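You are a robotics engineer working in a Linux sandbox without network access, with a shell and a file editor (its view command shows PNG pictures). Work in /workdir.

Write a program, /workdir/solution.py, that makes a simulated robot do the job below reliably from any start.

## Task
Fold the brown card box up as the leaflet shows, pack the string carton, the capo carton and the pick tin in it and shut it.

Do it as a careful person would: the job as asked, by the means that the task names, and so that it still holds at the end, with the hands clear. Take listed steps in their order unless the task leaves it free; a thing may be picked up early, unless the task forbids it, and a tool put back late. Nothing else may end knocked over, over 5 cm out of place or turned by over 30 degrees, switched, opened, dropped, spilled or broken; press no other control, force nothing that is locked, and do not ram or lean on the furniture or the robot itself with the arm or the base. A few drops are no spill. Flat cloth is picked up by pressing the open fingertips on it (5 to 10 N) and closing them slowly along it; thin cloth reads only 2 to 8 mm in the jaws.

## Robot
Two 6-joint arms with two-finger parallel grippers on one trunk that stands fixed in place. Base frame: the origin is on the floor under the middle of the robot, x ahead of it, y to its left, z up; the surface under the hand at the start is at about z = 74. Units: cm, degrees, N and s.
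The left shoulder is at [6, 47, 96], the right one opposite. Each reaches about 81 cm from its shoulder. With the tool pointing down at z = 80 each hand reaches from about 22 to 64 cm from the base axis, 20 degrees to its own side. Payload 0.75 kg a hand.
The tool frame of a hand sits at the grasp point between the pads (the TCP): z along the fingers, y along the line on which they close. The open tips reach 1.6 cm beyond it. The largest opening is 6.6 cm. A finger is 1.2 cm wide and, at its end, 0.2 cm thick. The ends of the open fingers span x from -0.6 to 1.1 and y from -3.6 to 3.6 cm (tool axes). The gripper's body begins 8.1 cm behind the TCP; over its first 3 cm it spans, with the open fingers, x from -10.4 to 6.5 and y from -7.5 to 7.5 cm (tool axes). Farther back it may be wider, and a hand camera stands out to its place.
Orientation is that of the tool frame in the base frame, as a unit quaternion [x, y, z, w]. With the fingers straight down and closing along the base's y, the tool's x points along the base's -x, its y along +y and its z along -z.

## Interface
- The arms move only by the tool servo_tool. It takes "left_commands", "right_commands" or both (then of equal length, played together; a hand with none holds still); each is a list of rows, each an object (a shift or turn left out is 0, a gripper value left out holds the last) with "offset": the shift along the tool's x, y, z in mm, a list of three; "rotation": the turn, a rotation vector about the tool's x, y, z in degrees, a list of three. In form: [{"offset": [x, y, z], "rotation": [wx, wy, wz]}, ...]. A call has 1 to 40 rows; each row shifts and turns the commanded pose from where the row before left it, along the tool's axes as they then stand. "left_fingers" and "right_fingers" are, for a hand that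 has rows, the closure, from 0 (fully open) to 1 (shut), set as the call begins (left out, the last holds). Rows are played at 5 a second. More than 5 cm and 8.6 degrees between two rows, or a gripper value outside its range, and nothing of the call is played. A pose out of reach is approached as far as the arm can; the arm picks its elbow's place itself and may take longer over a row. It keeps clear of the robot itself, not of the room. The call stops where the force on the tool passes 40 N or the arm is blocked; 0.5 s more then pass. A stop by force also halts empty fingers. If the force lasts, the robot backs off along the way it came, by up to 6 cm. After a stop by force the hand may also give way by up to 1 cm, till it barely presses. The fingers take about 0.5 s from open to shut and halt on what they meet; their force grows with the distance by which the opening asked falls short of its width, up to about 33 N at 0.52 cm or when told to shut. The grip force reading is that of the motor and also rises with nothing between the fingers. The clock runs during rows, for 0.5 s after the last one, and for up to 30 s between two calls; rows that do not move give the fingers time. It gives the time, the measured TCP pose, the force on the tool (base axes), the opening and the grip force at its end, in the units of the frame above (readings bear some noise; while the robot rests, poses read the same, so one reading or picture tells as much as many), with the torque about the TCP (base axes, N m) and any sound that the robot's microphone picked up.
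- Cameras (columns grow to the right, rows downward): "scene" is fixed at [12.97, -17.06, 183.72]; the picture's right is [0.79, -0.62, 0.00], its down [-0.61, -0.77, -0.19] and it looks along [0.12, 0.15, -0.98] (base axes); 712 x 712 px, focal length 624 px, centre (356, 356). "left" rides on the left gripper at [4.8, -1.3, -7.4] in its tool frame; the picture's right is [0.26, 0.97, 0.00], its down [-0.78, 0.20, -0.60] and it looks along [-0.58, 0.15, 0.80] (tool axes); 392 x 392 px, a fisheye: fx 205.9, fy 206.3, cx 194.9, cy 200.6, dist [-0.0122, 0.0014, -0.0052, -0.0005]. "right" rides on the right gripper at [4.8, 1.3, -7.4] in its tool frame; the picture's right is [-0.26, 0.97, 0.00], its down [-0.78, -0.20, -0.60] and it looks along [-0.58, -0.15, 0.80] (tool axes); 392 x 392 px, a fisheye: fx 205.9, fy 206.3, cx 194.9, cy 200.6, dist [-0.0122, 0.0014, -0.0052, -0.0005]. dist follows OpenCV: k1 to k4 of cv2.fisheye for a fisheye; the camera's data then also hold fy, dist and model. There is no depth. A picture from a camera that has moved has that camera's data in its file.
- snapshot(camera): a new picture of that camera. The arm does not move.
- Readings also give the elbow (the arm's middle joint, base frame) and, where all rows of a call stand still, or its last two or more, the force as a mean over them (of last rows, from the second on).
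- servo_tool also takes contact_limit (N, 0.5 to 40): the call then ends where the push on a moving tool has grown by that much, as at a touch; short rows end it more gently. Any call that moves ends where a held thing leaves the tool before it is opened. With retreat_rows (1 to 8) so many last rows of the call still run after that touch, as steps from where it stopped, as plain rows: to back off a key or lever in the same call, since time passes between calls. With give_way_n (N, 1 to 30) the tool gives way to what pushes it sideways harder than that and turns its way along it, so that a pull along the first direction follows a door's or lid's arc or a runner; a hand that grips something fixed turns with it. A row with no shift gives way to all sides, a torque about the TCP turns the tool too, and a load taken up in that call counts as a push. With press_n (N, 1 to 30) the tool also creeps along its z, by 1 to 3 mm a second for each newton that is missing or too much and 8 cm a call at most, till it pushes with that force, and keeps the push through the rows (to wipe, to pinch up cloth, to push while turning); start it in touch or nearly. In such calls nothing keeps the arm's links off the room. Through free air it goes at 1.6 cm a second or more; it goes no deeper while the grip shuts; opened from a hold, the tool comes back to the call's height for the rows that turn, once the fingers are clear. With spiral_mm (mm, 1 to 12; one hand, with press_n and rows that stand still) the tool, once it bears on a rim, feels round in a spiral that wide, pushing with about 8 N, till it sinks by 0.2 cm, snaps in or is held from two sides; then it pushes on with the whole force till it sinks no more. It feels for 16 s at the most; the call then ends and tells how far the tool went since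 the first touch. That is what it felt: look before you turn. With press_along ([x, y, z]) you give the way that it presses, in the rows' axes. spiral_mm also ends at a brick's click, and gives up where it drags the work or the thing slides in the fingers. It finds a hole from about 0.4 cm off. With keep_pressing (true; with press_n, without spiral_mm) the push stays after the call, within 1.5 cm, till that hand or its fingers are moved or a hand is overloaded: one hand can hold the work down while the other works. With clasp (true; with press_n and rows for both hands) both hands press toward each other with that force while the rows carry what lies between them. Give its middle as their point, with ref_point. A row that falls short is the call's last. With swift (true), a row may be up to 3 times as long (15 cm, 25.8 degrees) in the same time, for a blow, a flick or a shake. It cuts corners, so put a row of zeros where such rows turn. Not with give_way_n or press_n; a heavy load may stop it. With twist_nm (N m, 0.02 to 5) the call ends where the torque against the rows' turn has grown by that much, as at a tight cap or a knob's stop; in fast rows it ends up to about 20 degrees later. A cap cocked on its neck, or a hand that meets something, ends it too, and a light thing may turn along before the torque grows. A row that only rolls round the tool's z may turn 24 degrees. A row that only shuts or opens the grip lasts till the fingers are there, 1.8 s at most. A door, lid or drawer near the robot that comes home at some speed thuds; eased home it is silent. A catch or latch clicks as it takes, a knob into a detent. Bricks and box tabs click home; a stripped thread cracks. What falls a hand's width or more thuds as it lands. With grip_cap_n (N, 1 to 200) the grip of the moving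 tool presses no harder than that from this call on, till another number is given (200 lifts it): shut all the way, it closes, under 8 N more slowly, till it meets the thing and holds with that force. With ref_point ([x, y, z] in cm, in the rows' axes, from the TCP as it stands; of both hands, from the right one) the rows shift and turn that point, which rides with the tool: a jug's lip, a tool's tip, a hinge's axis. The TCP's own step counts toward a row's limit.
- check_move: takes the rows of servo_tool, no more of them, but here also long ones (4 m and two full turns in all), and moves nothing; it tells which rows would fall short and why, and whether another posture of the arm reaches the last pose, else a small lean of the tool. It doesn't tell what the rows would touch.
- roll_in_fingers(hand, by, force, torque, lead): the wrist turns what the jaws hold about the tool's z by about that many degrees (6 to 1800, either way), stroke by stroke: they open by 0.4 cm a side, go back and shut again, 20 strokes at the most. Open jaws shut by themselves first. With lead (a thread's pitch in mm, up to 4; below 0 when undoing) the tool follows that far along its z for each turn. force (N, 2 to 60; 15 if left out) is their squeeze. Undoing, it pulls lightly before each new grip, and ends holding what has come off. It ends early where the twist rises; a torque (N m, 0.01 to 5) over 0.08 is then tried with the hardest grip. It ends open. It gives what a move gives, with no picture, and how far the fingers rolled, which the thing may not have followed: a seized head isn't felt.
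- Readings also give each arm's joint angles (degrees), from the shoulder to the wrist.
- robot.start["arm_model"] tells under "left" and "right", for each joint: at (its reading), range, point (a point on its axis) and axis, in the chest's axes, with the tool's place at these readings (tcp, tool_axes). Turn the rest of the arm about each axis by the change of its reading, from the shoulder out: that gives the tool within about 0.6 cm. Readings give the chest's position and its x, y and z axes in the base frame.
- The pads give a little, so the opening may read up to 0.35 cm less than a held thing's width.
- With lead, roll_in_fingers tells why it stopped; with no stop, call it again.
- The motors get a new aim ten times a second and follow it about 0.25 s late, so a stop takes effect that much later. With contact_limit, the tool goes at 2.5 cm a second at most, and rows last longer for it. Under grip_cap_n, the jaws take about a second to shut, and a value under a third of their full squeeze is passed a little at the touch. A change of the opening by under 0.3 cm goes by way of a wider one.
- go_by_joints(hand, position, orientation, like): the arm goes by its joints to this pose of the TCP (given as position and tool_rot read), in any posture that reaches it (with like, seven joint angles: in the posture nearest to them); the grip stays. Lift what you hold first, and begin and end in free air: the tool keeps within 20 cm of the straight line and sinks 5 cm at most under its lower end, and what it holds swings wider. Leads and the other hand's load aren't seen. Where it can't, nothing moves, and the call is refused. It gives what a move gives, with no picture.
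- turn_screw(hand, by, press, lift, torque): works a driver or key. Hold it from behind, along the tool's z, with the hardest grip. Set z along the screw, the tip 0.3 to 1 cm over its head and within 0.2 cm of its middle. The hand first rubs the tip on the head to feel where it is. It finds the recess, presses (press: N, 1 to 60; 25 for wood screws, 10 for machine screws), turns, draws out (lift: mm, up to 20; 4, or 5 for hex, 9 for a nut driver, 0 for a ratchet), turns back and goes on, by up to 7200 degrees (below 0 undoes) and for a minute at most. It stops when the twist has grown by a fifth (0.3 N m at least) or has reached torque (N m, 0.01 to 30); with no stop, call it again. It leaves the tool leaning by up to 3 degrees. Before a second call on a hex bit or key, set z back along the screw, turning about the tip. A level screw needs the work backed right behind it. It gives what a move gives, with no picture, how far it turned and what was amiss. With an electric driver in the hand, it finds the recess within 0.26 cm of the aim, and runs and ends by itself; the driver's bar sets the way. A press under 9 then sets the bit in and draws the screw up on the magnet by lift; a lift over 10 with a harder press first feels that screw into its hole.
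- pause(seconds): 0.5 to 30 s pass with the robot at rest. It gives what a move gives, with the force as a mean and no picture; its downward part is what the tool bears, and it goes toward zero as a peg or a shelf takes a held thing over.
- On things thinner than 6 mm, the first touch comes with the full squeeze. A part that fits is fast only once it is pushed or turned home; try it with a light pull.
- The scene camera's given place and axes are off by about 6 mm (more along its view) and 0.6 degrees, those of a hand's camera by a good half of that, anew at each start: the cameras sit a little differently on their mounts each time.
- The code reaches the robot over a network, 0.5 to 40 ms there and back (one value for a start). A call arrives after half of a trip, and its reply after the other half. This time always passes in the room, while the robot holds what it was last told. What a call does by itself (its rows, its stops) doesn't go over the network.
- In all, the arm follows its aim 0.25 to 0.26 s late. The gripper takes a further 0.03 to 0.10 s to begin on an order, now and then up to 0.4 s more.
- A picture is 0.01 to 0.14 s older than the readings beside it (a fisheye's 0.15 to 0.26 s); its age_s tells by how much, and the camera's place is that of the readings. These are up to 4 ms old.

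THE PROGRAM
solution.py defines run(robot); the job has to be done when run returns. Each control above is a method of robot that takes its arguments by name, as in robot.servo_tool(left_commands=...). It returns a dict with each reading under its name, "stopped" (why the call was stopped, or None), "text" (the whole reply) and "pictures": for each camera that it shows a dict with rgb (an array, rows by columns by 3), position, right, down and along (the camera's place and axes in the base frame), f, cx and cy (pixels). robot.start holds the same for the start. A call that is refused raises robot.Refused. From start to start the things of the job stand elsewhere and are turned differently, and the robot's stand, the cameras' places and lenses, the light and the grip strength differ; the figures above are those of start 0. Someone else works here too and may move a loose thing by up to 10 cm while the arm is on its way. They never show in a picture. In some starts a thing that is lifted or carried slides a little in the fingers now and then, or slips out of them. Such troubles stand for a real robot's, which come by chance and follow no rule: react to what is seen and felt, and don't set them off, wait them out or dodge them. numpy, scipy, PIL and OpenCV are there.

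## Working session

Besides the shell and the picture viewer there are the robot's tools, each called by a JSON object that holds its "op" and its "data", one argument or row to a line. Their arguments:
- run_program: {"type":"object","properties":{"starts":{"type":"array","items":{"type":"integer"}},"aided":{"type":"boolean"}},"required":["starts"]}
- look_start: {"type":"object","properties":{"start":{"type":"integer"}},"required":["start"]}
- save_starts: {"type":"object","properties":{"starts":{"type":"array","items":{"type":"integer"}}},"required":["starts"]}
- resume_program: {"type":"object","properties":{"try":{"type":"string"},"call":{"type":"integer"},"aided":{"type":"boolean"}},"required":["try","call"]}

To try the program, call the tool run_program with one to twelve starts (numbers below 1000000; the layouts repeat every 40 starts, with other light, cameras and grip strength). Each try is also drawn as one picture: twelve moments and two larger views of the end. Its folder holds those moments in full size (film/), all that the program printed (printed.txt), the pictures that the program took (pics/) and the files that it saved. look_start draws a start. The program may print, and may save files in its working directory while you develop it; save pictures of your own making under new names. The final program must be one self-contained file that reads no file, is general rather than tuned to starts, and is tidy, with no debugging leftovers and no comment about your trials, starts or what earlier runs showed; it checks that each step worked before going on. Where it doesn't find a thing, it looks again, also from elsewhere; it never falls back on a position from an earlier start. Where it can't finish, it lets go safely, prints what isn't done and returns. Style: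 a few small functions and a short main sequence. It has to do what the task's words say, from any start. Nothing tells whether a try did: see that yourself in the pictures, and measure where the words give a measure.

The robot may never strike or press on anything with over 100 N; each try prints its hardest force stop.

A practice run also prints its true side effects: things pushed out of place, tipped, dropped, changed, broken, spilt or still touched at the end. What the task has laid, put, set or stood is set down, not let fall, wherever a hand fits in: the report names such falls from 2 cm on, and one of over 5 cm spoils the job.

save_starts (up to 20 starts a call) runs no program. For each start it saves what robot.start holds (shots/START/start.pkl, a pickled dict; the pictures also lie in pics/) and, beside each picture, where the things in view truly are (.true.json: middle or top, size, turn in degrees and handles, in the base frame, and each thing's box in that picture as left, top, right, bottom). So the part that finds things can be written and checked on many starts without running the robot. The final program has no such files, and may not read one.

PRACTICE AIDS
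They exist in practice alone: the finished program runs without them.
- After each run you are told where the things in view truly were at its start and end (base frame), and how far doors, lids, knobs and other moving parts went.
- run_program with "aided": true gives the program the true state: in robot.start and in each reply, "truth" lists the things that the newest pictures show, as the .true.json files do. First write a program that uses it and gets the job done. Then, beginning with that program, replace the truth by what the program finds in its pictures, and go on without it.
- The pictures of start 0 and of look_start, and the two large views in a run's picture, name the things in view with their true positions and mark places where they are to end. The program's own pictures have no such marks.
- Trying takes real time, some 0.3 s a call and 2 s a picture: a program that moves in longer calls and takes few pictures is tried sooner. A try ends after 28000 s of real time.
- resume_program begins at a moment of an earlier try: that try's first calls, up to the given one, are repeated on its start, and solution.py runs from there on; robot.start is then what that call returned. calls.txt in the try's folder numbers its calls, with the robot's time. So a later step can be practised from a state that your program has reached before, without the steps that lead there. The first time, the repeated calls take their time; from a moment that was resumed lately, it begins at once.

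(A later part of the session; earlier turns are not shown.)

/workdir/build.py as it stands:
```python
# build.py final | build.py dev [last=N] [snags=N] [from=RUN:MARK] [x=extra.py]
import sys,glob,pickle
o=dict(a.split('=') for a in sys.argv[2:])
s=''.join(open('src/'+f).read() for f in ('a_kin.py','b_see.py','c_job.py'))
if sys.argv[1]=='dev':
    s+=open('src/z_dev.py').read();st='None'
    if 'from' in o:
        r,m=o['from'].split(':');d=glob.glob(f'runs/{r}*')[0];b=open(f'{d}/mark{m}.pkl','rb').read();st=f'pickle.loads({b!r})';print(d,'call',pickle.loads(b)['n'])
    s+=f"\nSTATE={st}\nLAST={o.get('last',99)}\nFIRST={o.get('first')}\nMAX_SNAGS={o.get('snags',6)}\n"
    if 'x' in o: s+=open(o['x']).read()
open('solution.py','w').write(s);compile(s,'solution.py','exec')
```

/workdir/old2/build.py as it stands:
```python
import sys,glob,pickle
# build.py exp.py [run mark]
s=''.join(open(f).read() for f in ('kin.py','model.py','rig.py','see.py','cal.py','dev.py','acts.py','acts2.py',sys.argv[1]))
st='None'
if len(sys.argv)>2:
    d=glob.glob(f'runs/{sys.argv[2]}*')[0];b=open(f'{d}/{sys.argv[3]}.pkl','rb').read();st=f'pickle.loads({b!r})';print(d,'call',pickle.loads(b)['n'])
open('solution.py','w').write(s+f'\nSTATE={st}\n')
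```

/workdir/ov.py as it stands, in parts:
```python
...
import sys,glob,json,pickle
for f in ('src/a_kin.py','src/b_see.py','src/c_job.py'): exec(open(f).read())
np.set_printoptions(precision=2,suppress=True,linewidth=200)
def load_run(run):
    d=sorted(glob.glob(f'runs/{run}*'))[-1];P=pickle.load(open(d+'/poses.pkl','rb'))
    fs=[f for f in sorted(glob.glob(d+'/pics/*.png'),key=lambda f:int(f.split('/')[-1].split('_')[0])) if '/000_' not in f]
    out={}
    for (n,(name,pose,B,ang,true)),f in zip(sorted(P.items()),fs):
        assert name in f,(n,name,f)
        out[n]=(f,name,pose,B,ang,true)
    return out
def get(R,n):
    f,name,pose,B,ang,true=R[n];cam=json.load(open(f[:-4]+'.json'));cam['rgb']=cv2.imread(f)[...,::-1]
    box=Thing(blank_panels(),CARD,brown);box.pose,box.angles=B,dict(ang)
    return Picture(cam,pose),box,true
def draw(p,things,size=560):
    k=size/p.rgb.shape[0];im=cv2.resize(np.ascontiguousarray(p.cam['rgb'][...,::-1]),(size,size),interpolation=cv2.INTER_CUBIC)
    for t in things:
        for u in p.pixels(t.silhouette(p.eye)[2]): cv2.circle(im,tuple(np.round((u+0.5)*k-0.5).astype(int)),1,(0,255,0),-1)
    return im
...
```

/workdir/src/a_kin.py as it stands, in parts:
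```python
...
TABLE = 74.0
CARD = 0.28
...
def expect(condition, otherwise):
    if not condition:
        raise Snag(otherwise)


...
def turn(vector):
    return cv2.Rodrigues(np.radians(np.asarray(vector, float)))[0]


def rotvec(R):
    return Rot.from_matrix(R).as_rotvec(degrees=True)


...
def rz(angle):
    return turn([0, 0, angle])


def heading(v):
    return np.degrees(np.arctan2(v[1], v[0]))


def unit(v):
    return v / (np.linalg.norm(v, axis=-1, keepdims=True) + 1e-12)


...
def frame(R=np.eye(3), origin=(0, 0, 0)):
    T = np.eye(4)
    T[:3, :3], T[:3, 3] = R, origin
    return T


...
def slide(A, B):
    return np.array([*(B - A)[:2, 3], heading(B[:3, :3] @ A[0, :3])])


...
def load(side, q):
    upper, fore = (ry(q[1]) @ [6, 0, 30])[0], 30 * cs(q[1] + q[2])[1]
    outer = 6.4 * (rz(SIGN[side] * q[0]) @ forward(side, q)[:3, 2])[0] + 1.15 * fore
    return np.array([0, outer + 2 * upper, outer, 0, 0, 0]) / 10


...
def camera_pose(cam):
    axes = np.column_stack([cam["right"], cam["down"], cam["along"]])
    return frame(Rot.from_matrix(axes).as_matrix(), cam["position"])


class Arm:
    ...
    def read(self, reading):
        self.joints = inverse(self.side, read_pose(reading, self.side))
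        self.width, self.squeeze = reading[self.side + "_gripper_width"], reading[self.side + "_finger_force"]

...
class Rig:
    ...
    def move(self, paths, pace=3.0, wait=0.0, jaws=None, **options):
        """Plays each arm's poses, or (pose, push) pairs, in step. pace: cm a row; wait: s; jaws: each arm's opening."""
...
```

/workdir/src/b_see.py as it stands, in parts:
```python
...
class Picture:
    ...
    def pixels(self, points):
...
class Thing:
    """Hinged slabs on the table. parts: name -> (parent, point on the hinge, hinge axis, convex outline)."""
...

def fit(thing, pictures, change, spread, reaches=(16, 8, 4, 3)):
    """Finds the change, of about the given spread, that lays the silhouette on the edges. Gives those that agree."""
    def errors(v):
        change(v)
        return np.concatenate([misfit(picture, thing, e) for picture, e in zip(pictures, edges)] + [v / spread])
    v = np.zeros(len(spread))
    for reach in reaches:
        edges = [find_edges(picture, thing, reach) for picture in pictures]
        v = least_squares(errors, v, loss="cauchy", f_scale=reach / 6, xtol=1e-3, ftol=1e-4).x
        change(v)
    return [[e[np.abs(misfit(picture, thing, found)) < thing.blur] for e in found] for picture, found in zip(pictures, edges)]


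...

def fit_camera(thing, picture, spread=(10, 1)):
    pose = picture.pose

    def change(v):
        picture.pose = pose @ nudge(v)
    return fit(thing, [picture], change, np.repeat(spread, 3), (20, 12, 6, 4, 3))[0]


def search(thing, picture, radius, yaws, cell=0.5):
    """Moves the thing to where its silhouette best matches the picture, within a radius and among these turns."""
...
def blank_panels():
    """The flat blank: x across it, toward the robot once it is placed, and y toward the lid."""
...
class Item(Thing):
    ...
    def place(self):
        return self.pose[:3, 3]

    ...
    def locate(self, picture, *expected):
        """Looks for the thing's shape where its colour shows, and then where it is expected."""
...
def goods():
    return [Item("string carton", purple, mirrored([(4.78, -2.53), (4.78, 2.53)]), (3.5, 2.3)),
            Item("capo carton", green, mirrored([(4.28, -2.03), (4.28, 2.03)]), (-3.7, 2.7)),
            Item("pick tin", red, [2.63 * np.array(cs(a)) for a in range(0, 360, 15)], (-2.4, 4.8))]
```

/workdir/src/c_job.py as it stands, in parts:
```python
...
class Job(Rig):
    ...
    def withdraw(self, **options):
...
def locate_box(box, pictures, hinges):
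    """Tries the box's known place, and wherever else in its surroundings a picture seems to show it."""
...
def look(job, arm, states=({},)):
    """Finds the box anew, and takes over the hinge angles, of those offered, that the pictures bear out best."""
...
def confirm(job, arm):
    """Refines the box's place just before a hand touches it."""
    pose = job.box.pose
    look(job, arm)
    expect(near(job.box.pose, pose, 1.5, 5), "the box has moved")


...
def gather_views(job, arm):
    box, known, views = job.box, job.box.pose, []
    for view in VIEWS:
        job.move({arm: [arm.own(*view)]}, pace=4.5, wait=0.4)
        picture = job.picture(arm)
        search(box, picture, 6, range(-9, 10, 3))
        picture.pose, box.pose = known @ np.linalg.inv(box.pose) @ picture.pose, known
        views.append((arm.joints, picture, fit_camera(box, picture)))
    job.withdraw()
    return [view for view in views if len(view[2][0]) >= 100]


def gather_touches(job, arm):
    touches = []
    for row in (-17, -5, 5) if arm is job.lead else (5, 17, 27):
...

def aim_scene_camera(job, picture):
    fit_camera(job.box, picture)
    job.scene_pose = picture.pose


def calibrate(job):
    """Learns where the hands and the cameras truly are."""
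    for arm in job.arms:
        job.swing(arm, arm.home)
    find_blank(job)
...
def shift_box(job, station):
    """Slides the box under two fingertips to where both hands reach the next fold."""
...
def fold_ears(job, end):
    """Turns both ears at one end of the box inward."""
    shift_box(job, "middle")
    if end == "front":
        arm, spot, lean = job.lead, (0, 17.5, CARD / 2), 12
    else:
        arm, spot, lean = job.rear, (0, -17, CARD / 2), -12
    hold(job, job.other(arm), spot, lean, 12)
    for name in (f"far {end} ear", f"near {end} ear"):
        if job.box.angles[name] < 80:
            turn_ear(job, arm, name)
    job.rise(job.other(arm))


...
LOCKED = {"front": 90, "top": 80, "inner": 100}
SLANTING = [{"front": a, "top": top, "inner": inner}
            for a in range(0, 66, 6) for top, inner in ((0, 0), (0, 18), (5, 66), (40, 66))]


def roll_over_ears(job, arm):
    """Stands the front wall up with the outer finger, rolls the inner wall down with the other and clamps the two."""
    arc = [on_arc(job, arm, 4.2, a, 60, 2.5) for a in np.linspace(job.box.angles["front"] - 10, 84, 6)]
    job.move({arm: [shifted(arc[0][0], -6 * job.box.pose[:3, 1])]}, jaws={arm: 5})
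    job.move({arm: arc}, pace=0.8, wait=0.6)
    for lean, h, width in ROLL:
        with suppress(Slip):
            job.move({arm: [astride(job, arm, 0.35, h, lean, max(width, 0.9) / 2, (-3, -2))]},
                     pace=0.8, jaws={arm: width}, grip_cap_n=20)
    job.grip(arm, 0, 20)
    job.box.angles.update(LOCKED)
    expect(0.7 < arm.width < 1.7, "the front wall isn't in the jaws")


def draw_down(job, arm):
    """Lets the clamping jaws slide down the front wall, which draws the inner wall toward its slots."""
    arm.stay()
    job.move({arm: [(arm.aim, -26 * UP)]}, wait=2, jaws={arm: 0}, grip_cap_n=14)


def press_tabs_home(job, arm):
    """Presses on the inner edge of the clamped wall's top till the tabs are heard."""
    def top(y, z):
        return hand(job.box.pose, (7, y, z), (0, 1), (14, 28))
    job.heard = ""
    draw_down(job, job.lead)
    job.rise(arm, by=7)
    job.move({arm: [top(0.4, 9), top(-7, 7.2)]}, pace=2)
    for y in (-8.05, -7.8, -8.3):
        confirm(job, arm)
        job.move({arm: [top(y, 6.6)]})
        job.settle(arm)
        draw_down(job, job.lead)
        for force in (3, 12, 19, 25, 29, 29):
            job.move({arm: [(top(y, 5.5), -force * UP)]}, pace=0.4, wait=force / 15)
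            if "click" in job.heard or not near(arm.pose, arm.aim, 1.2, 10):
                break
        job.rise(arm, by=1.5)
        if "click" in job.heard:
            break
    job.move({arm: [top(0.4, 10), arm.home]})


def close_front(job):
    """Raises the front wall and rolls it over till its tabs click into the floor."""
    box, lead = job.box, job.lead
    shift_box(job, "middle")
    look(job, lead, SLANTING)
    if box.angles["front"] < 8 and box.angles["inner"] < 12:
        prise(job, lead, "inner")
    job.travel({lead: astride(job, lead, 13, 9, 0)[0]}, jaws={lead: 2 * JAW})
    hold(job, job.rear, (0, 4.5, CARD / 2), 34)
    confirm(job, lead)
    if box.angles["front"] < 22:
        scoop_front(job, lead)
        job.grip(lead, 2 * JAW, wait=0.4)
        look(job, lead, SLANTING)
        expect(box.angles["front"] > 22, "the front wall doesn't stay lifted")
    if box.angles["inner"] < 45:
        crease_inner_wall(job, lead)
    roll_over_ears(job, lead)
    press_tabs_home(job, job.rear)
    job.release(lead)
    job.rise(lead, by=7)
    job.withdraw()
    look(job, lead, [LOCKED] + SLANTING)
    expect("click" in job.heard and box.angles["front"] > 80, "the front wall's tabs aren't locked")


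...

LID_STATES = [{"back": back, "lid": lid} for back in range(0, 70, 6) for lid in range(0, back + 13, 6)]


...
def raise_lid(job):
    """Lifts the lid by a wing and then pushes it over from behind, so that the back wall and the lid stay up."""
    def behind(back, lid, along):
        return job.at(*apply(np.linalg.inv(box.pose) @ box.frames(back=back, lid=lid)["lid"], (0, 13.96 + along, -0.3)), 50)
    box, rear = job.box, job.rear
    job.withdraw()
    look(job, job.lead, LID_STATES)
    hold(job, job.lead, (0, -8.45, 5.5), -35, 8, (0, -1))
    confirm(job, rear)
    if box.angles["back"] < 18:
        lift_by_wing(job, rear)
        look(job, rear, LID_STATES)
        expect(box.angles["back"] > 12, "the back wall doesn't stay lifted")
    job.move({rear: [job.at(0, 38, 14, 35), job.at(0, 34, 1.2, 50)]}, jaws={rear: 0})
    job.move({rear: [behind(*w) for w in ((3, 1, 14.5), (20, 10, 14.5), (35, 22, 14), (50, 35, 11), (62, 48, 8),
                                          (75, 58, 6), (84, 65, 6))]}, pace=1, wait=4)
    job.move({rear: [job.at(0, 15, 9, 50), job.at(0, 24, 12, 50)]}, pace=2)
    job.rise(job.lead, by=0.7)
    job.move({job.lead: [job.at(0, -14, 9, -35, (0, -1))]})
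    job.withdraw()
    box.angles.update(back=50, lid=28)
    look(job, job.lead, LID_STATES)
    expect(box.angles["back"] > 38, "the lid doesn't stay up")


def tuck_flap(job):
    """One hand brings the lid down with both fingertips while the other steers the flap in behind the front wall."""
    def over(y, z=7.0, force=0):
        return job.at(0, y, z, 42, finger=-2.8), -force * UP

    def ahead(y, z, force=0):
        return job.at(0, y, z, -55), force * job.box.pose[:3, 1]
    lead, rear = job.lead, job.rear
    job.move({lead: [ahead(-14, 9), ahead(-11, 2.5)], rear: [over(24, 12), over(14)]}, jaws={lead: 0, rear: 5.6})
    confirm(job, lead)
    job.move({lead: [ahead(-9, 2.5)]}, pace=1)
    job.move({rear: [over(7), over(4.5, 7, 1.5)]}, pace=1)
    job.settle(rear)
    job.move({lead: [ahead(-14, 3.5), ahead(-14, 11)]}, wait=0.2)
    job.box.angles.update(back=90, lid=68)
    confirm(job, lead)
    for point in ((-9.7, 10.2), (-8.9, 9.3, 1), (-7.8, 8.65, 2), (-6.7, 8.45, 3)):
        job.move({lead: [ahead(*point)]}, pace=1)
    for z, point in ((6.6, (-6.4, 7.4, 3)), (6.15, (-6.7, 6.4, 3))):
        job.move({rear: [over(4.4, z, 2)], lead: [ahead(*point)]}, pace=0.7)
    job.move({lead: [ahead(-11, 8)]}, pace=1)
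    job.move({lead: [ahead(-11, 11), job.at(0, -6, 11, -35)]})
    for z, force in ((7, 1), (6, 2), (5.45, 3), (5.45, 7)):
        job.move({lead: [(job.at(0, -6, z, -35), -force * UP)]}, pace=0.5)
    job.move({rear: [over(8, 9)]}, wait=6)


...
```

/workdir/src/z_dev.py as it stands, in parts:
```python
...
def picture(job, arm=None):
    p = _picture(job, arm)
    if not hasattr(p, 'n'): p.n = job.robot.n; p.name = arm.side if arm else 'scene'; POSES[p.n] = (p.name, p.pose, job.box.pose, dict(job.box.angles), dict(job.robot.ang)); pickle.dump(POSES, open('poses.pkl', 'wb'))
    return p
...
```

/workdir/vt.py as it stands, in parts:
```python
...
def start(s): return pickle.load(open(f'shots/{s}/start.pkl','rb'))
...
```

```bash
cd /workdir; grep -H "click\|thud" runs/0[4-6]*/brief.txt | cut -c1-150; ./L 069_start4 6 | cut -c1-200
```

```text
runs/063_start32/brief.txt:  ! 308 heard: click, click
runs/064_start1/brief.txt:  ! 308 heard: click, click
runs/064_start32/brief.txt:  ! 310 heard: click, click
runs/065_start32/brief.txt:  ! 351 heard: click, click
runs/067_start25/brief.txt:  ! 333 heard: click, click
runs/068_start24/brief.txt:  ! 298 heard: click, click
runs/069_start15/brief.txt:  ! 283 heard: click, click
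runs/069_start24/brief.txt:  ! 297 heard: click, click
runs/069_start4/brief.txt:  ! 355 heard: click, click
--- 6 close_front
259 withdraw:613 L[11.55 -24.28 23.95] e[-0.28 0.44 0.1] F[-5 3 1] w0.01/16 R[6.11 27.54 23.59][5.84 30.01 23.59] e[0.17 -0.16 -0.27] F[-5 -7 2] w2.49/0  
261 LOOK shift_box:787 n=463 moved[-0.01 -0.04 -0.06] err[-0.22 -0.24 -0.5 ] cpu1.2 
261 LOOK close_front:1171 n=463 moved[ 0.01 -0.   -0.04] err[-0.21 -0.24 -0.54] front -1.0/-0.6 top 0.0/0.0 inner 0.1/0.4 cpu2.9 
262 pinch_rim:947 L[-4.77 -20.54  6.33][-4.76 -13.94  6.3] e[0.23 0.02 -0.69] F[7 -3 1] w6.60/0  
264 LOOK pinch_rim:948 n=312 moved[-0.05 -0.01  0.11] err[-0.25 -0.25 -0.43] cpu2.6 
265 pinch_rim:951 L[-4.99 -20.24  0.51][-5.03 -13.65  0.8] e[-0.  0.19 -0.14] F[-1 2 3] w6.60/0  
266 settle:318 L[-4.85 -20.41  0.47][-4.85 -13.82  0.76] e[0.14 0.02 -0.19] F[-7 4 -4] w6.60/0  
267 settle:318 L[-5.11 -20.53  0.72][-5.07 -13.94  0.97] e[-0.09 -0.08 0.05] F[2 0 -4] w6.60/0  
268 settle:318 L[-5.2 -20.2  0.75][-5.21 -13.61  1.11] e[-0.19 0.22 0.13] F[-9 5 -4] w6.60/0  
269 press:321 L[-5.  -20.36 -0.13][-5.04 -13.76  0.2] e[-0.02 0.07 0.03] F[-1 2 8] w6.60/0  
270 press:324 L[-5.01 -20.37 -0.14][-5.04 -13.77  0.19] e[-0.01 -0.01 -0.01] F[3 -1 13] w6.60/0  
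271 pinch_rim:954 L[-5.05 -20.3  -0.15][-5.13 -14.35  0.14] e[-0.08 -0.27 -0.04] F[-1 0 16] w5.96/8   box(39.2,1.5,174,0)
272 prise:968 L[-5.04 -20.3  -0.15][-5.11 -14.43  0.14] e[-0.07 -0.05 0.06] F[-2 -5 18] w5.87/7  
273 prise:970 L[-5.02 -19.93  1.89][-5.08 -14.47  0.16] e[-0.07 -0.03 0.03] F[8 -12 24] w5.73/13  top=9 inner=13
274 prise:971 L[-5.04 -18.92  3.5][-5.09 -14.44  0.17] e[-0.08 0.03 -0.03] F[7 -11 24] w5.58/12  inner=35 ffe=120 box(39.2,1.4,174,0)
275 prise:973 L[-5.07 -19.17  3.78][-5.08 -14.42  0.18] e[-0.09 -0.07 0.11] F[2 -2 10] w5.96/0  top=1 inner=14 ffe=123
276 rise:329 L[-4.98 -19.27  7.75][-4.97 -14.34  4.02] e[0.1 -0.01 -0.1] F[-2 2 -4] w6.19/0  fs=88 ffe=90 box(39.3,1.3,173,0)
277 close_front:1174 L[-5.22 -24.83  9.18][-5.3 -18.22  9.2] e[-0.26 0.11 0.19] F[-10  5 -2] w6.62/0  
278 hold:939 R[0.33 4.86 0.92] e[0.33 0.35 -0.21] F[5 5 3] w0.01/16  
279 settle:318 R[0.14 4.42 0.99] e[0.13 -0.07 -0.16] F[5 5 4] w0.01/17  
280 press:321 R[-0.08 4.39 0.2] e[-0.07 -0.1  0.06] F[3 4 8] w0.01/16   box(39.5,1.4,173,0)
281 press:324 R[-0.13 4.31 0.13] e[-0.06 -0.09 -0.07] F[7 8 26] w0.01/17  
283 LOOK close_front:1176 n=328 moved[ 0.34  0.14 -0.39] err[-0.21 -0.21  0.17] cpu1.4 
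284 scoop_front:1092 L[-5.05 -21.77  0.67] e[-0.04 -0.12 0.17] F[7 0 4] w0.01/5   box(39.5,1.5,173,0)
285 scoop_front:1094 L[-5.34 -9.34 8.83] e[-0.32 0.03 0.46] F[7 -4 4] w0.01/4  front=71 top=10 inner=36 box(39.6,1.5,173,0)
286 scoop_front:1095 L[-5.21 -18.37 11.37] e[-0.21 -0.07 -0.12] F[1 -1 -6] w0.01/4  front=34 top=1 inner=19
287 close_front:1179 L[-5.3 -20.66  9.19][-5.28 -15.98 13.85] e[-0.28 -0.03 0.03] F[-1 0 -3] w6.61/0  
289 LOOK close_front:1180 n=436 moved[ 0.07  0.02 -0.09] err[-0.24 -0.29  0.08] front 33.4/33.7 top -0.2/1.4 inner 22.4/19.0 cpu3.4 
290 crease_inner_wall:1105 L[-0.3 -20.6  8.27][-0.28 -15.16 12.03] e[-0.27 0.27 0.27] F[-8 2 -3] w6.61/0  
291 crease_inner_wall:1106 L[-0.2 -17.74  3.46][-0.21 -12.28  7.19] e[-0.2 -0.02 0.06] F[7 -3 3] w6.61/0  
292 crease_inner_wall:1108 L[-0.34 -14.94  5.3] e[-0.33 0.05 0.04] F[3 -2 3] w0.19/21  front=35
293 crease_inner_wall:1110 L[-0.35 -13.59  2.49] e[-0.35 -0.31 -0.15] F[7 -9 5] w0.20/21  front=5 top=10 inner=108
294 crease_inner_wall:1111 L[-0.32 -13.06  5.67] e[-0.32 -0.15 -0.07] F[-2 -1 -6] w0.20/21  front=36 top=3 inner=66
295 crease_inner_wall:1112 L[-0.13 -14.32  6.2][-0.14 -11.39  5.44] e[-0.14 0.06 0.08] F[-1 0 -4] w3.03/0  front=28 top=2 inner=62
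296 crease_inner_wall:1113 L[-5.45 -21.   9.37][-5.47 -18.37 10.86] e[-0.45 -0.03 0.12] F[-1 0 3] w3.03/0  front=25 inner=59
297 roll_over_ears:1127 L[-5.16 -18.61  1.76][-5.18 -16.06  6.08] e[-0.16 -0.12 -0.01] F[7 -1 3] w5.01/0  
298 roll_over_ears:1128 L[-5.38 -9.55 4.19][-5.37 -7.  8.57] e[-0.35 -0.44 0.05] F[8 -6 1] w5.07/1  front=82
299 roll_over_ears:1131 L[-5.13 -9.  4.13][-5.12 -5.31 7.24] e[-0.12 0.  -0.06] F[0 -3 -3] w4.83/1  nfe=90 front=90 inner=70
300 roll_over_ears:1131 L[-5.12 -8.95 3.98][-5.12 -4.88 5.93] e[-0.13 0.04 -0.] F[9 -9 4] w4.51/1  top=6 inner=87
301 roll_over_ears:1131 L[-5.25 -8.94 3.49][-5.27 -4.81 4.26] e[-0.26 0.08 0.22] F[9 -9 6] w4.20/1  top=9 inner=107
302 roll_over_ears:1131 L[-5.36 -8.94 2.99][-5.36 -5.26 3.27] e[-0.35 0.09 0.4] F[8 -10  6] w3.69/2  inner=121 box(39.7,1.5,173,0)
  ! 303 stopped in row 2 (left hand): the held thing left the tool; the commanded pose is now the measured one
304 resume:272 R[0.12 4.46 0.16] e[-0.14 -0.14 -0.05] F[-7 -9 10] w0.01/16  inner=134 box(39.6,1.5,173,0)
304 roll_over_ears:1131 L[-5.33 -8.88 2.42][-5.37 -5.75 2.59] e[0.05 0.02 -0.] F[-9 7 0] w3.13/3  
305 roll_over_ears:1131 L[-5.35 -8.75 2.4][-5.36 -6.24 2.46] e[-0.33 0.26 0.94] F[2 -4 8] w2.51/3  top=13 inner=136 box(39.6,1.4,173,0)
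306 roll_over_ears:1131 L[-5.32 -8.73 2.39][-5.3 -6.72 2.44] e[-0.27 0.44 0.93] F[-9 5 0] w2.01/12  top=22 inner=134
307 roll_over_ears:1131 L[-5.31 -8.7  2.4][-5.3 -6.94 2.44] e[-0.26 0.69 0.93] F[-12  8  1] w1.76/16  top=28 inner=132
308 roll_over_ears:1133 L[-5.28 -8.7  2.4][-5.27 -7.  2.44] e[-0.24 0.66 0.93] F[-12  7  1] w1.70/14  top=30
  SNAG 308 Snag("the front wall isn't in the jaws") ['close_front:1184', 'roll_over_ears:1135', 'expect:31']
309 release:294 L[-5.28 -8.73 2.38][-5.26 -7.08 2.44] e[0.01 -0.07 -0.] F[-12 11 -3] w1.65/13  inner=131 fs=89 box(39.5,1.4,173,0)
310 release:295 L[-5.2 -11.08  2.28][-5.13 -4.5  2.51] e[0.12 0.05 -0.02] F[0 0 0] w6.59/0  front=83 top=18 inner=111 box(39.5,1.3,173,0)
311 back_off:1290 L[-5.04 -11.51  6.33][-4.99 -4.92 6.56] e[0.08 -0.35 0.06] F[1 0 -5] w6.59/0  nfe=89 front=52 top=14 inner=78 ffe=89
312 back_off:1290 L[-4.86 -11.78 10.46][-4.82 -5.19 10.7] e[0.13 -0.2  0.14] F[1 0 -4] w6.59/0  
313 release:294 R[0.31 4.53 0.28] e[0.08 -0.07 0.12] F[-5 -4 -2] w0.01/16  
314 release:295 R[0.32 4.53 0.28] e[0.09 -0.06 0.12] F[-2 -4 -2] w0.01/17  
315 back_off:1290 R[0.49 5.7 3.76] e[0.16 0.02 -0.15] F[-4 -6 -5] w0.01/18  
316 back_off:1290 R[0.58 6.78 7.15] e[0.08 -0.07 -0.25] F[-6 -5 -4] w0.01/16  
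317 back_off:1290 R[0.66 7.94 10.47] e[0.06 0.03 -0.33] F[-6 -6 -4] w0.01/16  
318 back_off:1293 L[12.68 -28.01 23.97][11.89 -21.47 24.04] e[-0.11 -0.28 0.14] F[-6 4 1] w6.59/0  
320 back_off:1293 R[5.71 29.12 23.82] e[-0.18 -0.02 -0.04] F[-4 -5 0] w0.01/16  
323 LOOK shift_box:787 n=363 moved[-0.08 -0.19 -0.12] err[-0.23 -0.28 -0.04] cpu2.1 
323 LOOK close_front:1171 n=353 moved[-0.01  0.    0.04] err[-0.24 -0.28 -0.  ] front 51.3/51.5 top 12.1/13.9 inner 82.3/77.9 cpu4.0 
324 close_front:1174 L[-4.95 -25.12  9.07][-4.95 -18.53  9.08] e[0.05 -0.18 0.07] F[9 -4 0] w6.59/0  
325 hold:939 R[-0.04 4.49 0.98] e[-0.04 -0.02 -0.16] F[4 6 4] w0.01/17  
326 press:321 R[-0.15 4.37 0.2] e[-0.14 -0.13 0.06] F[4 5 9] w0.01/16  
327 press:324 R[-0.15 4.29 0.12] e[-0.01 -0.08 -0.08] F[5 10 26] w0.01/16  
329 LOOK close_front:1176 n=362 moved[-0.01  0.05  0.05] err[-0.25 -0.23  0.05] cpu2.6 
330 roll_over_ears:1127 L[-4.94 -17.92  2.47][-4.94 -15.38  6.78] e[0.05 -0.08 -0.3] F[7 0 4] w5.00/0   box(39.5,1.4,173,0)
331 roll_over_ears:1128 L[-5.09 -9.34 3.93][-5.08 -6.77 8.34] e[-0.08 -0.21 -0.2] F[6 -5 0] w5.10/1  front=86
332 roll_over_ears:1131 L[-4.92 -9.03 3.68][-4.9 -5.26 6.79] e[0.09 0.03 -0.5] F[3 -5 -5] w4.89/1  front=90
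333 roll_over_ears:1131 L[-4.98 -8.97 3.83][-4.97 -4.89 5.72] e[0.01 0.03 -0.18] F[7 -8 5] w4.49/0  nfe=90 inner=81 ffe=90
334 roll_over_ears:1131 L[-5.06 -8.98 3.27][-5.06 -4.79 4.01] e[-0.06 0.09 -0.02] F[4 -6 3] w4.25/2  top=18 inner=101
  ! 335 stopped in row 2 (left hand): the held thing left the tool; the commanded pose is now the measured one
336 resume:272 R[-0.25 4.25 0.18] e[-0.09 -0.16 -0.02] F[-3 -5 10] w0.01/17  front=86 top=20 inner=117 box(39.6,1.4,173,0)
336 roll_over_ears:1131 L[-5.23 -9.15 2.68][-5.25 -5.53 2.97] e[-0.03 -0.08 -0.07] F[-2 1 -1] w3.63/2  
337 roll_over_ears:1131 L[-4.95 -8.92 1.75][-4.94 -5.82 1.75] e[0.06 0.08 -0.05] F[9 -10  5] w3.10/4  front=90 top=22 inner=127
  ! 338 stopped in row 1 (left hand): the held thing left the tool; the commanded pose is now the measured one
339 resume:272 R[-0.27 4.42 0.16] e[-0.11 0.  -0.04] F[-2 -3 15] w0.01/16  top=25 inner=131 box(39.6,1.2,173,0)
339 roll_over_ears:1131 L[-4.98 -8.82 1.79][-4.97 -6.37 1.79] e[0.08 0.01 0.04] F[0 0 1] w2.45/1  
340 roll_over_ears:1131 L[-5.02 -8.74 1.78][-5.01 -6.78 1.8] e[-0.  0.43 0.29] F[-10  7  1] w1.96/11  top=30
341 roll_over_ears:1131 L[-5.01 -8.73 1.77][-5.  -7.09 1.8] e[0.01 0.62 0.29] F[-12  6  1] w1.64/16  top=36 inner=130
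342 roll_over_ears:1133 L[-4.99 -8.69 1.77][-4.99 -7.23 1.78] e[0.02 0.57 0.28] F[-10  6  0] w1.46/13  top=41 inner=128
343 draw_down:1141 L[-4.85 -8.33 0.82] e[0.13 -0.37 -0.96] F[-11  7 14] w0.86/12  top=60 inner=120
344 rise:329 R[-0.14 4.47 6.86] e[0.13 0.03 -0.29] F[0 1 -4] w0.01/16  
345 press_tabs_home:1151 R[7.08 -6.89 6.95] e[0.08 0.1 -0.25] F[4 11 2] w0.01/16  
347 LOOK press_tabs_home:1153 n=236 moved[ 0.09 -0.11 -0.55] err[-0.26 -0.24 -0.5 ] cpu1.5 
348 press_tabs_home:1154 R[7.04 -7.91 6.26] e[0.04 0.13 -0.34] F[1 11 2] w0.01/16   box(39.6,1.3,173,0)
349 settle:318 R[7.07 -8.38 6.97] e[0.07 -0.31 0.37] F[-3 -12 -4] w0.01/16  
350 settle:318 R[6.97 -7.9  6.63] e[-0.02 0.14 0.03] F[-1 -3 1] w0.01/17  top=61
351 settle:318 R[7.13 -7.91 6.26] e[0.12 0.12 -0.33] F[4 10 1] w0.01/17  
352 draw_down:1141 L[-4.57 -8.53 0.54] e[0.01 -0.03 -0.27] F[-7 6 17] w0.86/12  inner=119
353 press_tabs_home:1158 R[7.16 -8.22 5.64] e[0.16 -0.15 0.14] F[1 -1 12] w0.01/16  back=-2 box(39.6,1.3,173,2)
354 press_tabs_home:1158 R[7.16 -8.15 5.5] e[0.16 -0.09 -0.] F[2 3 18] w0.01/16  top=77 inner=103 box(39.6,1.3,173,1)
  ! 355 heard: click, click
355 press_tabs_home:1158 R[7.18 -8.12 5.42] e[0.17 -0.06 -0.08] F[4 7 25] w0.01/17  top=82 inner=98
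356 rise:329 R[7.14 -8.  6.54] e[-0.05 0.1 -0.37] F[1 0 -4] w0.01/17  back=0 box(39.6,1.3,173,0)
357 press_tabs_home:1164 R[5.66 29.02 23.98] e[0.04 0.08 0.12] F[0 1 -4] w0.01/16  
358 release:294 L[-4.49 -8.63 0.3] e[0.03 -0.04 0.04] F[-6 5 0] w0.87/12   box(39.6,1.4,173,0)
359 release:295 L[-4.52 -12.04  0.31][-4.56 -5.44 0.39] e[-0.03 -0.16 0.09] F[-10  8 -3] w6.61/0   box(39.6,1.3,173,0)
360 rise:329 L[-4.38 -12.14  7.16][-4.44 -5.53 7.23] e[0.11 -0.09 -0.16] F[-1 2 -3] w6.61/0  
361 withdraw:613 L[12.86 -27.62 24.13][11.99 -21.07 24.14] e[-0.24 0.25 0.28] F[-7 4 1] w6.61/0  
365 LOOK close_front:1189 n=422 moved[ 0.02  0.06 -0.07] err[-0.23 -0.28 -0.57] front 88.7/89.5 top 79.3/81.4 inner 100.0/97.8 cpu3.0 
DONE 6 close_front call 365 t739 real736
```

```bash
cd /workdir; cp -r src old2/src_069; python3 - <<'E'
import re
def sub(f,a,b,n=1):
    s=open(f).read(); assert s.count(a)==n,(a,s.count(a)); open(f,'w').write(s.replace(a,b))
B='src/b_see.py';C='src/c_job.py'
sub(B,"def fit(thing, pictures, change, spread, reaches=(16, 8, 4, 3)):","def fit(thing, pictures, change, spread, reaches=(16, 8, 4, 3), most=np.inf):")
sub(B,"""v = least_squares(errors, v, loss="cauchy",""","""v = least_squares(errors, v, bounds=(-most, most), loss="cauchy",""")
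sub(B,"""def fit_camera(thing, picture, spread=(10, 1)):
    pose = picture.pose
""","""def fit_camera(thing, picture):
    pose, most = picture.pose, np.inf if picture.fisheye else np.repeat([4.0, 1.0], 3)
""")
sub(B,"np.repeat(spread, 3), (20, 12, 6, 4, 3))[0]","np.repeat([10, 1], 3), (20, 12, 6, 4, 3), most)[0]")
sub(C,"""SLANTING = [{"front": a, "top": top, "inner": inner}
            for a in range(0, 66, 6) for top, inner in ((0, 0), (0, 18), (5, 66), (40, 66))]
""","""

def look_at_front(job):
    creased = job.box.angles["inner"] > 45
    bends = ((5, 66), (14, 78), (36, 74)) if creased else ((0, 0), (0, 18), (5, 66))
    slanting = [{"front": a, "top": top, "inner": inner} for a in range(0, 66, 6) for top, inner in bends]
    look(job, job.lead, slanting + [LOCKED] * creased)
""".replace("> 45","> 45"))
sub(C,"""expect(0.7 < arm.width < 1.7, "the front wall isn't in the jaws")""","""expect(0.7 < arm.width < 2.2, "the front wall isn't in the jaws")""")
sub(C,"""    job.heard = ""
    draw_down(job, job.lead)
""","""    draw_down(job, job.lead)
    expect(job.lead.width < 1.6, "the inner wall doesn't fold down")
""")
sub(C,"""    shift_box(job, "middle")
    look(job, lead, SLANTING)
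    if box.angles["front"] < 8 and""","""    job.withdraw()
    look_at_front(job)
    shift_box(job, "middle")
    if box.angles["front"] < 80:
        job.heard = ""
    if box.angles["front"] < 8 and""")
sub(C,"        look(job, lead, SLANTING)\n","        look_at_front(job)\n")
sub(C,"    look(job, lead, [LOCKED] + SLANTING)\n","    look_at_front(job)\n")
sub(C,"[LOCKED] * creased","([LOCKED] if creased else [])")
# lid
sub(C,"""LID_STATES = [{"back": back, "lid": lid} for back in range(0, 70, 6) for lid in range(0, back + 13, 6)]
""","""LID_STATES = [{"back": back, "lid": lid} for back in range(0, 70, 6) for lid in range(0, min(back + 31, 67), 6)]


def lid_stands(box):
    return box.angles["back"] > 33 and box.angles["back"] + box.angles["lid"] > 55
""")
sub(C,"""expect(box.angles["back"] > 38, "the lid doesn't stay up")""","""expect(lid_stands(box), "the lid doesn't stay up")""")
sub(C,"""rear: [over(24, 12), over(14)]}, jaws={lead: 0, rear: 5.6})
    confirm(job, lead)
    job.move({lead: [ahead(-9, 2.5)]}, pace=1)
    job.move({rear: [over(7), over(4.5, 7, 1.5)]}, pace=1)
""","""rear: [over(28, 12), over(25, 5.2)]}, jaws={lead: 0, rear: 5.6})
    confirm(job, lead)
    job.move({lead: [ahead(-9, 2.5)]}, pace=1)
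    job.move({rear: [over(16, 5.2), over(14), over(7), over(4.5, 7, 1.5)]}, pace=1)
""")
sub(C,"""    look(job, job.lead, LID_STATES)
    tuck_flap(job)
""","""    look(job, job.lead, LID_STATES)
    if not lid_stands(job.box):
        raise_lid(job)
    tuck_flap(job)
""")
E
python3 - <<'E'
import os; os.chdir('/workdir')
exec(open('ov.py').read().split("if __name__")[0])
for run in ('069_start18','069_start4','069_start15','067_start25'):
    R=load_run(run)
    sc=[n for n in sorted(R) if R[n][1]=='scene']
    p,box,_=get(R,sc[0]);given=camera_pose(p.cam);p.pose=given
    box.pose=frame(rz(174),(38.7,1.8,TABLE+.14));search(box,p,26,range(0,360,3))
    for k in range(2):
        n=len(fit_camera(box,p)[0]);D=np.linalg.inv(given)@p.pose;print(run,n,rotvec(D[:3,:3]),D[:3,3],box.pose[:2,3])
E
```

```text
069_start18 107 [ 0.33  0.31 -0.46] [-1.  1. -1.] [27.7  4.3]
069_start18 151 [ 0.72  0.52 -0.25] [-1.47  2.01 -1.99] [27.7  4.3]
069_start4 294 [0.3  0.05 1.2 ] [-0.6   0.72  0.6 ] [43.7  7.3]
069_start4 291 [0.39 0.05 1.2 ] [-0.59  0.94  0.65] [43.7  7.3]
069_start15 210 [0.45 0.4  1.16] [-1.    0.96  1.  ] [31.2 11.8]
069_start15 210 [0.54 0.55 1.16] [-1.33  1.15  1.06] [31.2 11.8]
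067_start25 165 [-0.1  -0.28  0.01] [ 0.52 -0.26  0.2 ] [34.7  2.3]
067_start25 168 [-0.16 -0.32  0.  ] [ 0.61 -0.4   0.2 ] [34.7  2.3]
```

```bash
cd /workdir; cat > t19.py <<'E'
import sys
exec(open('ov.py').read().split("if __name__")[0])
R=load_run(sys.argv[1])
sc=[n for n in sorted(R) if R[n][1]=='scene']
p,box,_=get(R,sc[0]);given=camera_pose(p.cam);p.pose=given
print(given[:3,3], p.cam['f'])
box.pose=frame(rz(174),(38.7,1.8,TABLE+.14));search(box,p,26,range(0,360,3));print(box.pose[:2,3],heading(box.pose[:,0]))
a=draw(p,[box],1424)
n=len(fit_camera(box,p)[0]);D=np.linalg.inv(given)@p.pose;print(n,rotvec(D[:3,:3]),D[:3,3],box.pose[:2,3])
b=draw(p,[box],1424)
u=(2*p.pixels(box.pose[:3,3])).astype(int);x0,y0=max(0,u[0]-380),max(0,u[1]-380)
cv2.imwrite('v/a.png',np.hstack([a[y0:y0+760,x0:x0+760],b[y0:y0+760,x0:x0+760]]))
E
python3 t19.py 069_start18; grep -o '"name": "brown card box"[^}]*' shots/18/pics/*scene*.true.json | head -2 | cut -c1-300
```

```text
[-20.52 130.82 171.96] 978.1
[27.7  4.3] -177.00000000000003
107 [ 0.33  0.31 -0.46] [-1.  1. -1.] [27.7  4.3]
"name": "brown card box", "centre": [28.3, 1.9, 74.1], "size": [19.3, 17.3, 0.3], "yaw": -177.0, "tilt": 0, "foot_top_z": [74.0, 74.3], "box": [315, 412, 407, 485]
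```

View /workdir/v/a.png

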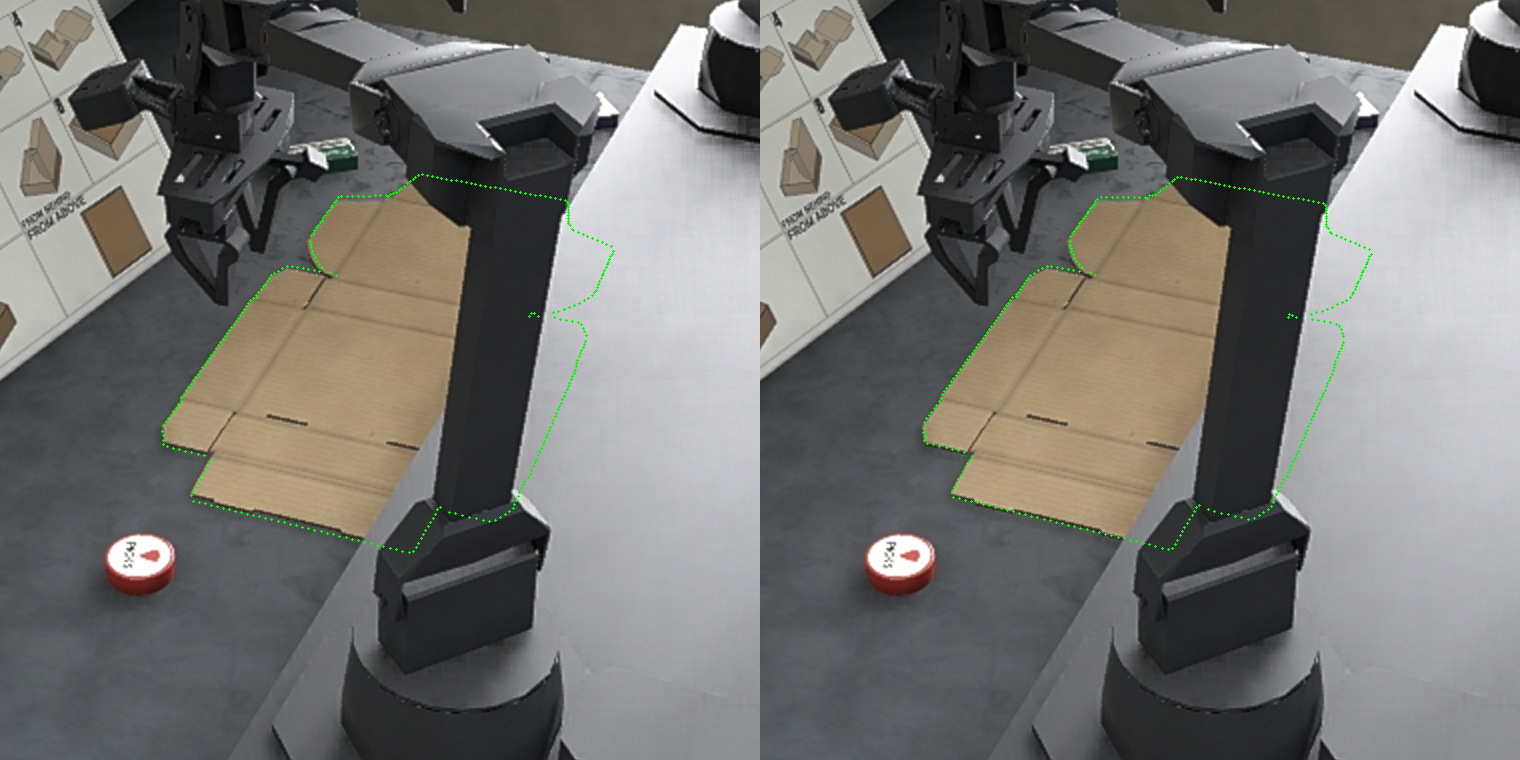

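```bash
cd /workdir; cat > sub.py <<'E'
def sub(f,a,b,n=1):
    s=open(f).read(); assert s.count(a)==n,(a,s.count(a)); open(f,'w').write(s.replace(a,b))
A='src/a_kin.py';B='src/b_see.py';C='src/c_job.py';Z='src/z_dev.py'
E
python3 - <<'E'
from sub import *
sub(B,"""def fit_camera(thing, picture):
    pose, most = picture.pose, np.inf if picture.fisheye else np.repeat([4.0, 1.0], 3)
""","""def fit_camera(thing, picture, most=np.inf):
    pose = picture.pose
""")
sub(C,"""def aim_scene_camera(job, picture):
    fit_camera(job.box, picture)
    job.scene_pose = picture.pose
""","""def aim_scene_camera(job, picture):
    \"\"\"Turns the scene camera so that it shows the blank where that is known to lie.\"\"\"
    box, known, picture.pose = job.box, job.box.pose, camera_pose(picture.cam)
    search(box, picture, 6, [0])
    error = np.degrees(np.cross(unit(box.pose[:3, 3] - picture.eye), unit(known[:3, 3] - picture.eye)))
    picture.pose, box.pose = frame(turn(error) @ picture.pose[:3, :3], picture.eye), known
    fit_camera(box, picture, np.repeat([4.0, 1.0], 3))
    job.scene_pose = picture.pose
""")
E
cat > t20.py <<'E'
import sys,pickle
exec(open('ov.py').read().split("if __name__")[0])
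class J: pass
for s in range(40):
    st=pickle.load(open(f'shots/{s}/start.pkl','rb'));cam=st['pictures']['scene']
    tr=json.load(open(glob.glob(f'shots/{s}/pics/*scene*.true.json')[0]));tr=tr if isinstance(tr,list) else tr.get('things',tr)
    t=[t for t in tr if t['name']=='brown card box']
    if not t: print(s,'none');continue
    t=t[0];j=J();j.box=Thing(blank_panels(),CARD,brown);j.box.pose=known=frame(rz(t['yaw']),(*t['centre'][:2],TABLE+.14))
    p=Picture(cam,camera_pose(cam));aim_scene_camera(j,p);D=np.linalg.inv(camera_pose(cam))@p.pose
    n=locate_box(j.box,[p],());errs=[]
    for it in goods():
        q=[q for q in tr if q['name']==it.name]
        errs.append(np.round(np.linalg.norm(it.place[:2]-q[0]['centre'][:2]),1) if it.locate(p) and q else None)
    print(s,n,rotvec(D[:3,:3]),D[:3,3],slide(known,j.box.pose),*errs)
E
python3 t20.py
```

```text
0 219 [-0.16  0.7  -0.35] [-1.   -0.1   0.11] [-0. -0.  0.] 0.5 0.8 0.2
1 285 [ 0.14  0.44 -0.37] [0.12 1.   0.57] [-0.  0.  0.] 0.7 0.3 0.1
2 269 [ 0.16 -0.3  -0.3 ] [ 0.    0.64 -0.08] [ 0.   -0.   -0.01] 0.4 None 0.2
3 283 [ 1.1  -0.66 -0.39] [ 1.    1.01 -0.99] [ 0.01 -0.01 -0.  ] None None 0.4
4 245 [-0.24 -0.09  0.28] [-0.31  1.   -0.08] [ 0. -0.  0.] 0.7 0.1 None
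5 209 [0.06 0.77 0.08] [-0.88  0.05 -0.26] [ 0. -0.  0.] 0.4 0.4 0.1
6 215 [0.46 0.27 0.33] [-1.    0.29 -0.99] [ 0.   -0.    0.01] None None 0.2
7 282 [ 0.65  0.33 -0.2 ] [-1.  1. -1.] [ 0. -0.  0.] 0.1 None 0.1
8 208 [ 0.87 -0.03  0.3 ] [-1.    0.96 -0.25] [-0.    0.    0.01] 0.3 0.1 0.1
9 242 [-0.48  0.65  0.02] [-1.    0.99 -1.01] [ 0.01 -0.    0.01] 0.4 0.3 None
10 258 [ 0.27  0.31 -0.11] [-1.   1.  -0.4] [-0. -0. -0.] 0.5 0.1 0.0
11 229 [0.1  0.51 0.12] [ 0.29  0.99 -0.69] [0. 0. 0.] 0.1 0.7 None
12 247 [ 0.18  0.44 -0.13] [ 0.83  0.46 -0.08] [ 0.    0.   -0.01] 0.5 0.7 0.2
13 198 [ 0.01 -0.11 -0.43] [ 1.    0.2  -0.38] [ 0.01  0.01 -0.04] None None 0.4
14 237 [-0.1  -0.14  0.24] [1.   0.41 0.3 ] [ 0. -0. -0.] 0.1 0.1 0.1
15 214 [0.36 0.32 0.22] [-1.    1.    0.94] [-0.   -0.    0.01] 0.6 None 0.1
16 244 [-0.28  0.68 -0.22] [-1.    0.26 -0.54] [-0.  0.  0.] None 0.5 0.2
17 198 [ 0.01  0.28 -0.02] [-0.48  1.01  0.99] [ 0.   -0.   -0.01] 0.6 0.7 0.1
18 173 [0.72 0.33 0.01] [-0.39  0.71 -0.99] [-0.   -0.    0.01] None None 0.3
19 204 [ 0.43  0.08 -0.1 ] [-0.97  0.18  0.37] [ 0.01  0.   -0.  ] 0.0 0.1 0.1
20 225 [0.48 0.06 0.05] [-1.    1.    0.77] [0.   0.   0.01] 0.3 0.2 None
21 313 [-0.65 -0.33 -0.66] [ 0.31 -0.31 -0.55] [0. 0. 0.] 0.2 0.3 0.2
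22 239 [-0.1   0.71  0.01] [0.02 0.96 0.03] [ 0. -0. -0.] 0.6 0.6 0.1
23 247 [ 0.18  0.62 -0.27] [-0.99  1.    0.09] [0. 0. 0.] 0.6 0.1 0.2
24 227 [-0.05 -0.37  0.15] [ 0.02  0.22 -0.3 ] [ 0.   -0.   -0.01] 0.5 0.2 None
25 158 [-0.23 -0.33 -0.01] [ 1.    0.23 -0.42] [-0.    0.    0.01] 1.3 None 0.4
26 197 [0.43 0.09 0.15] [ 0.68  0.59 -0.41] [ 0.  0. -0.] 0.3 0.5 None
27 248 [ 0.7   0.23 -0.52] [-0.4   0.34  0.74] [ 0.   -0.    0.01] None 0.2 0.3
28 211 [ 0.67  0.02 -0.32] [-0.14  1.   -0.19] [0. 0. 0.] 0.2 None 0.1
29 297 [-0.03  0.39 -0.02] [-0.38  1.    0.26] [ 0.   -0.    0.01] 0.2 0.6 0.1
30 194 [ 0.28 -0.05  0.29] [0.48 1.01 0.99] [ 0.01  0.   -0.02] 0.4 0.4 0.1
31 303 [0.44 0.28 0.42] [-1.    0.25 -0.55] [-0. -0.  0.] 0.3 2.1 0.2
32 294 [ 0.19  0.78 -0.46] [-0.36 -0.74 -0.92] [-0.   -0.    0.01] 0.3 0.2 0.1
33 233 [-0.67  0.69 -0.81] [-1.   -0.1  -0.58] [-0.  0. -0.] 0.9 1.0 0.3
34 312 [-0.66  0.65 -0.73] [-0.79  0.15 -0.42] [ 0.  0. -0.] None None 0.1
35 232 [-0.24 -0.56  0.53] [ 0.22  0.57 -0.6 ] [ 0. -0.  0.] 1.0 None 0.2
36 208 [ 0.64  0.23 -0.45] [-0.19  1.    0.19] [ 0.   -0.   -0.02] 0.1 None 0.1
37 269 [ 1.18  0.41 -0.65] [-0.02  0.99  0.81] [ 0. -0. -0.] 0.5 None None
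38 261 [ 1.01  0.92 -0.49] [-0.83  0.99  1.02] [-0.   -0.    0.01] 0.6 None 0.3
39 300 [ 0.28  0.36 -0.04] [-1.    0.77 -1.  ] [-0.  0. -0.] None None 0.2
```

```bash
cd /workdir; python3 build.py dev snags=5; nproc
```

```text
2
```

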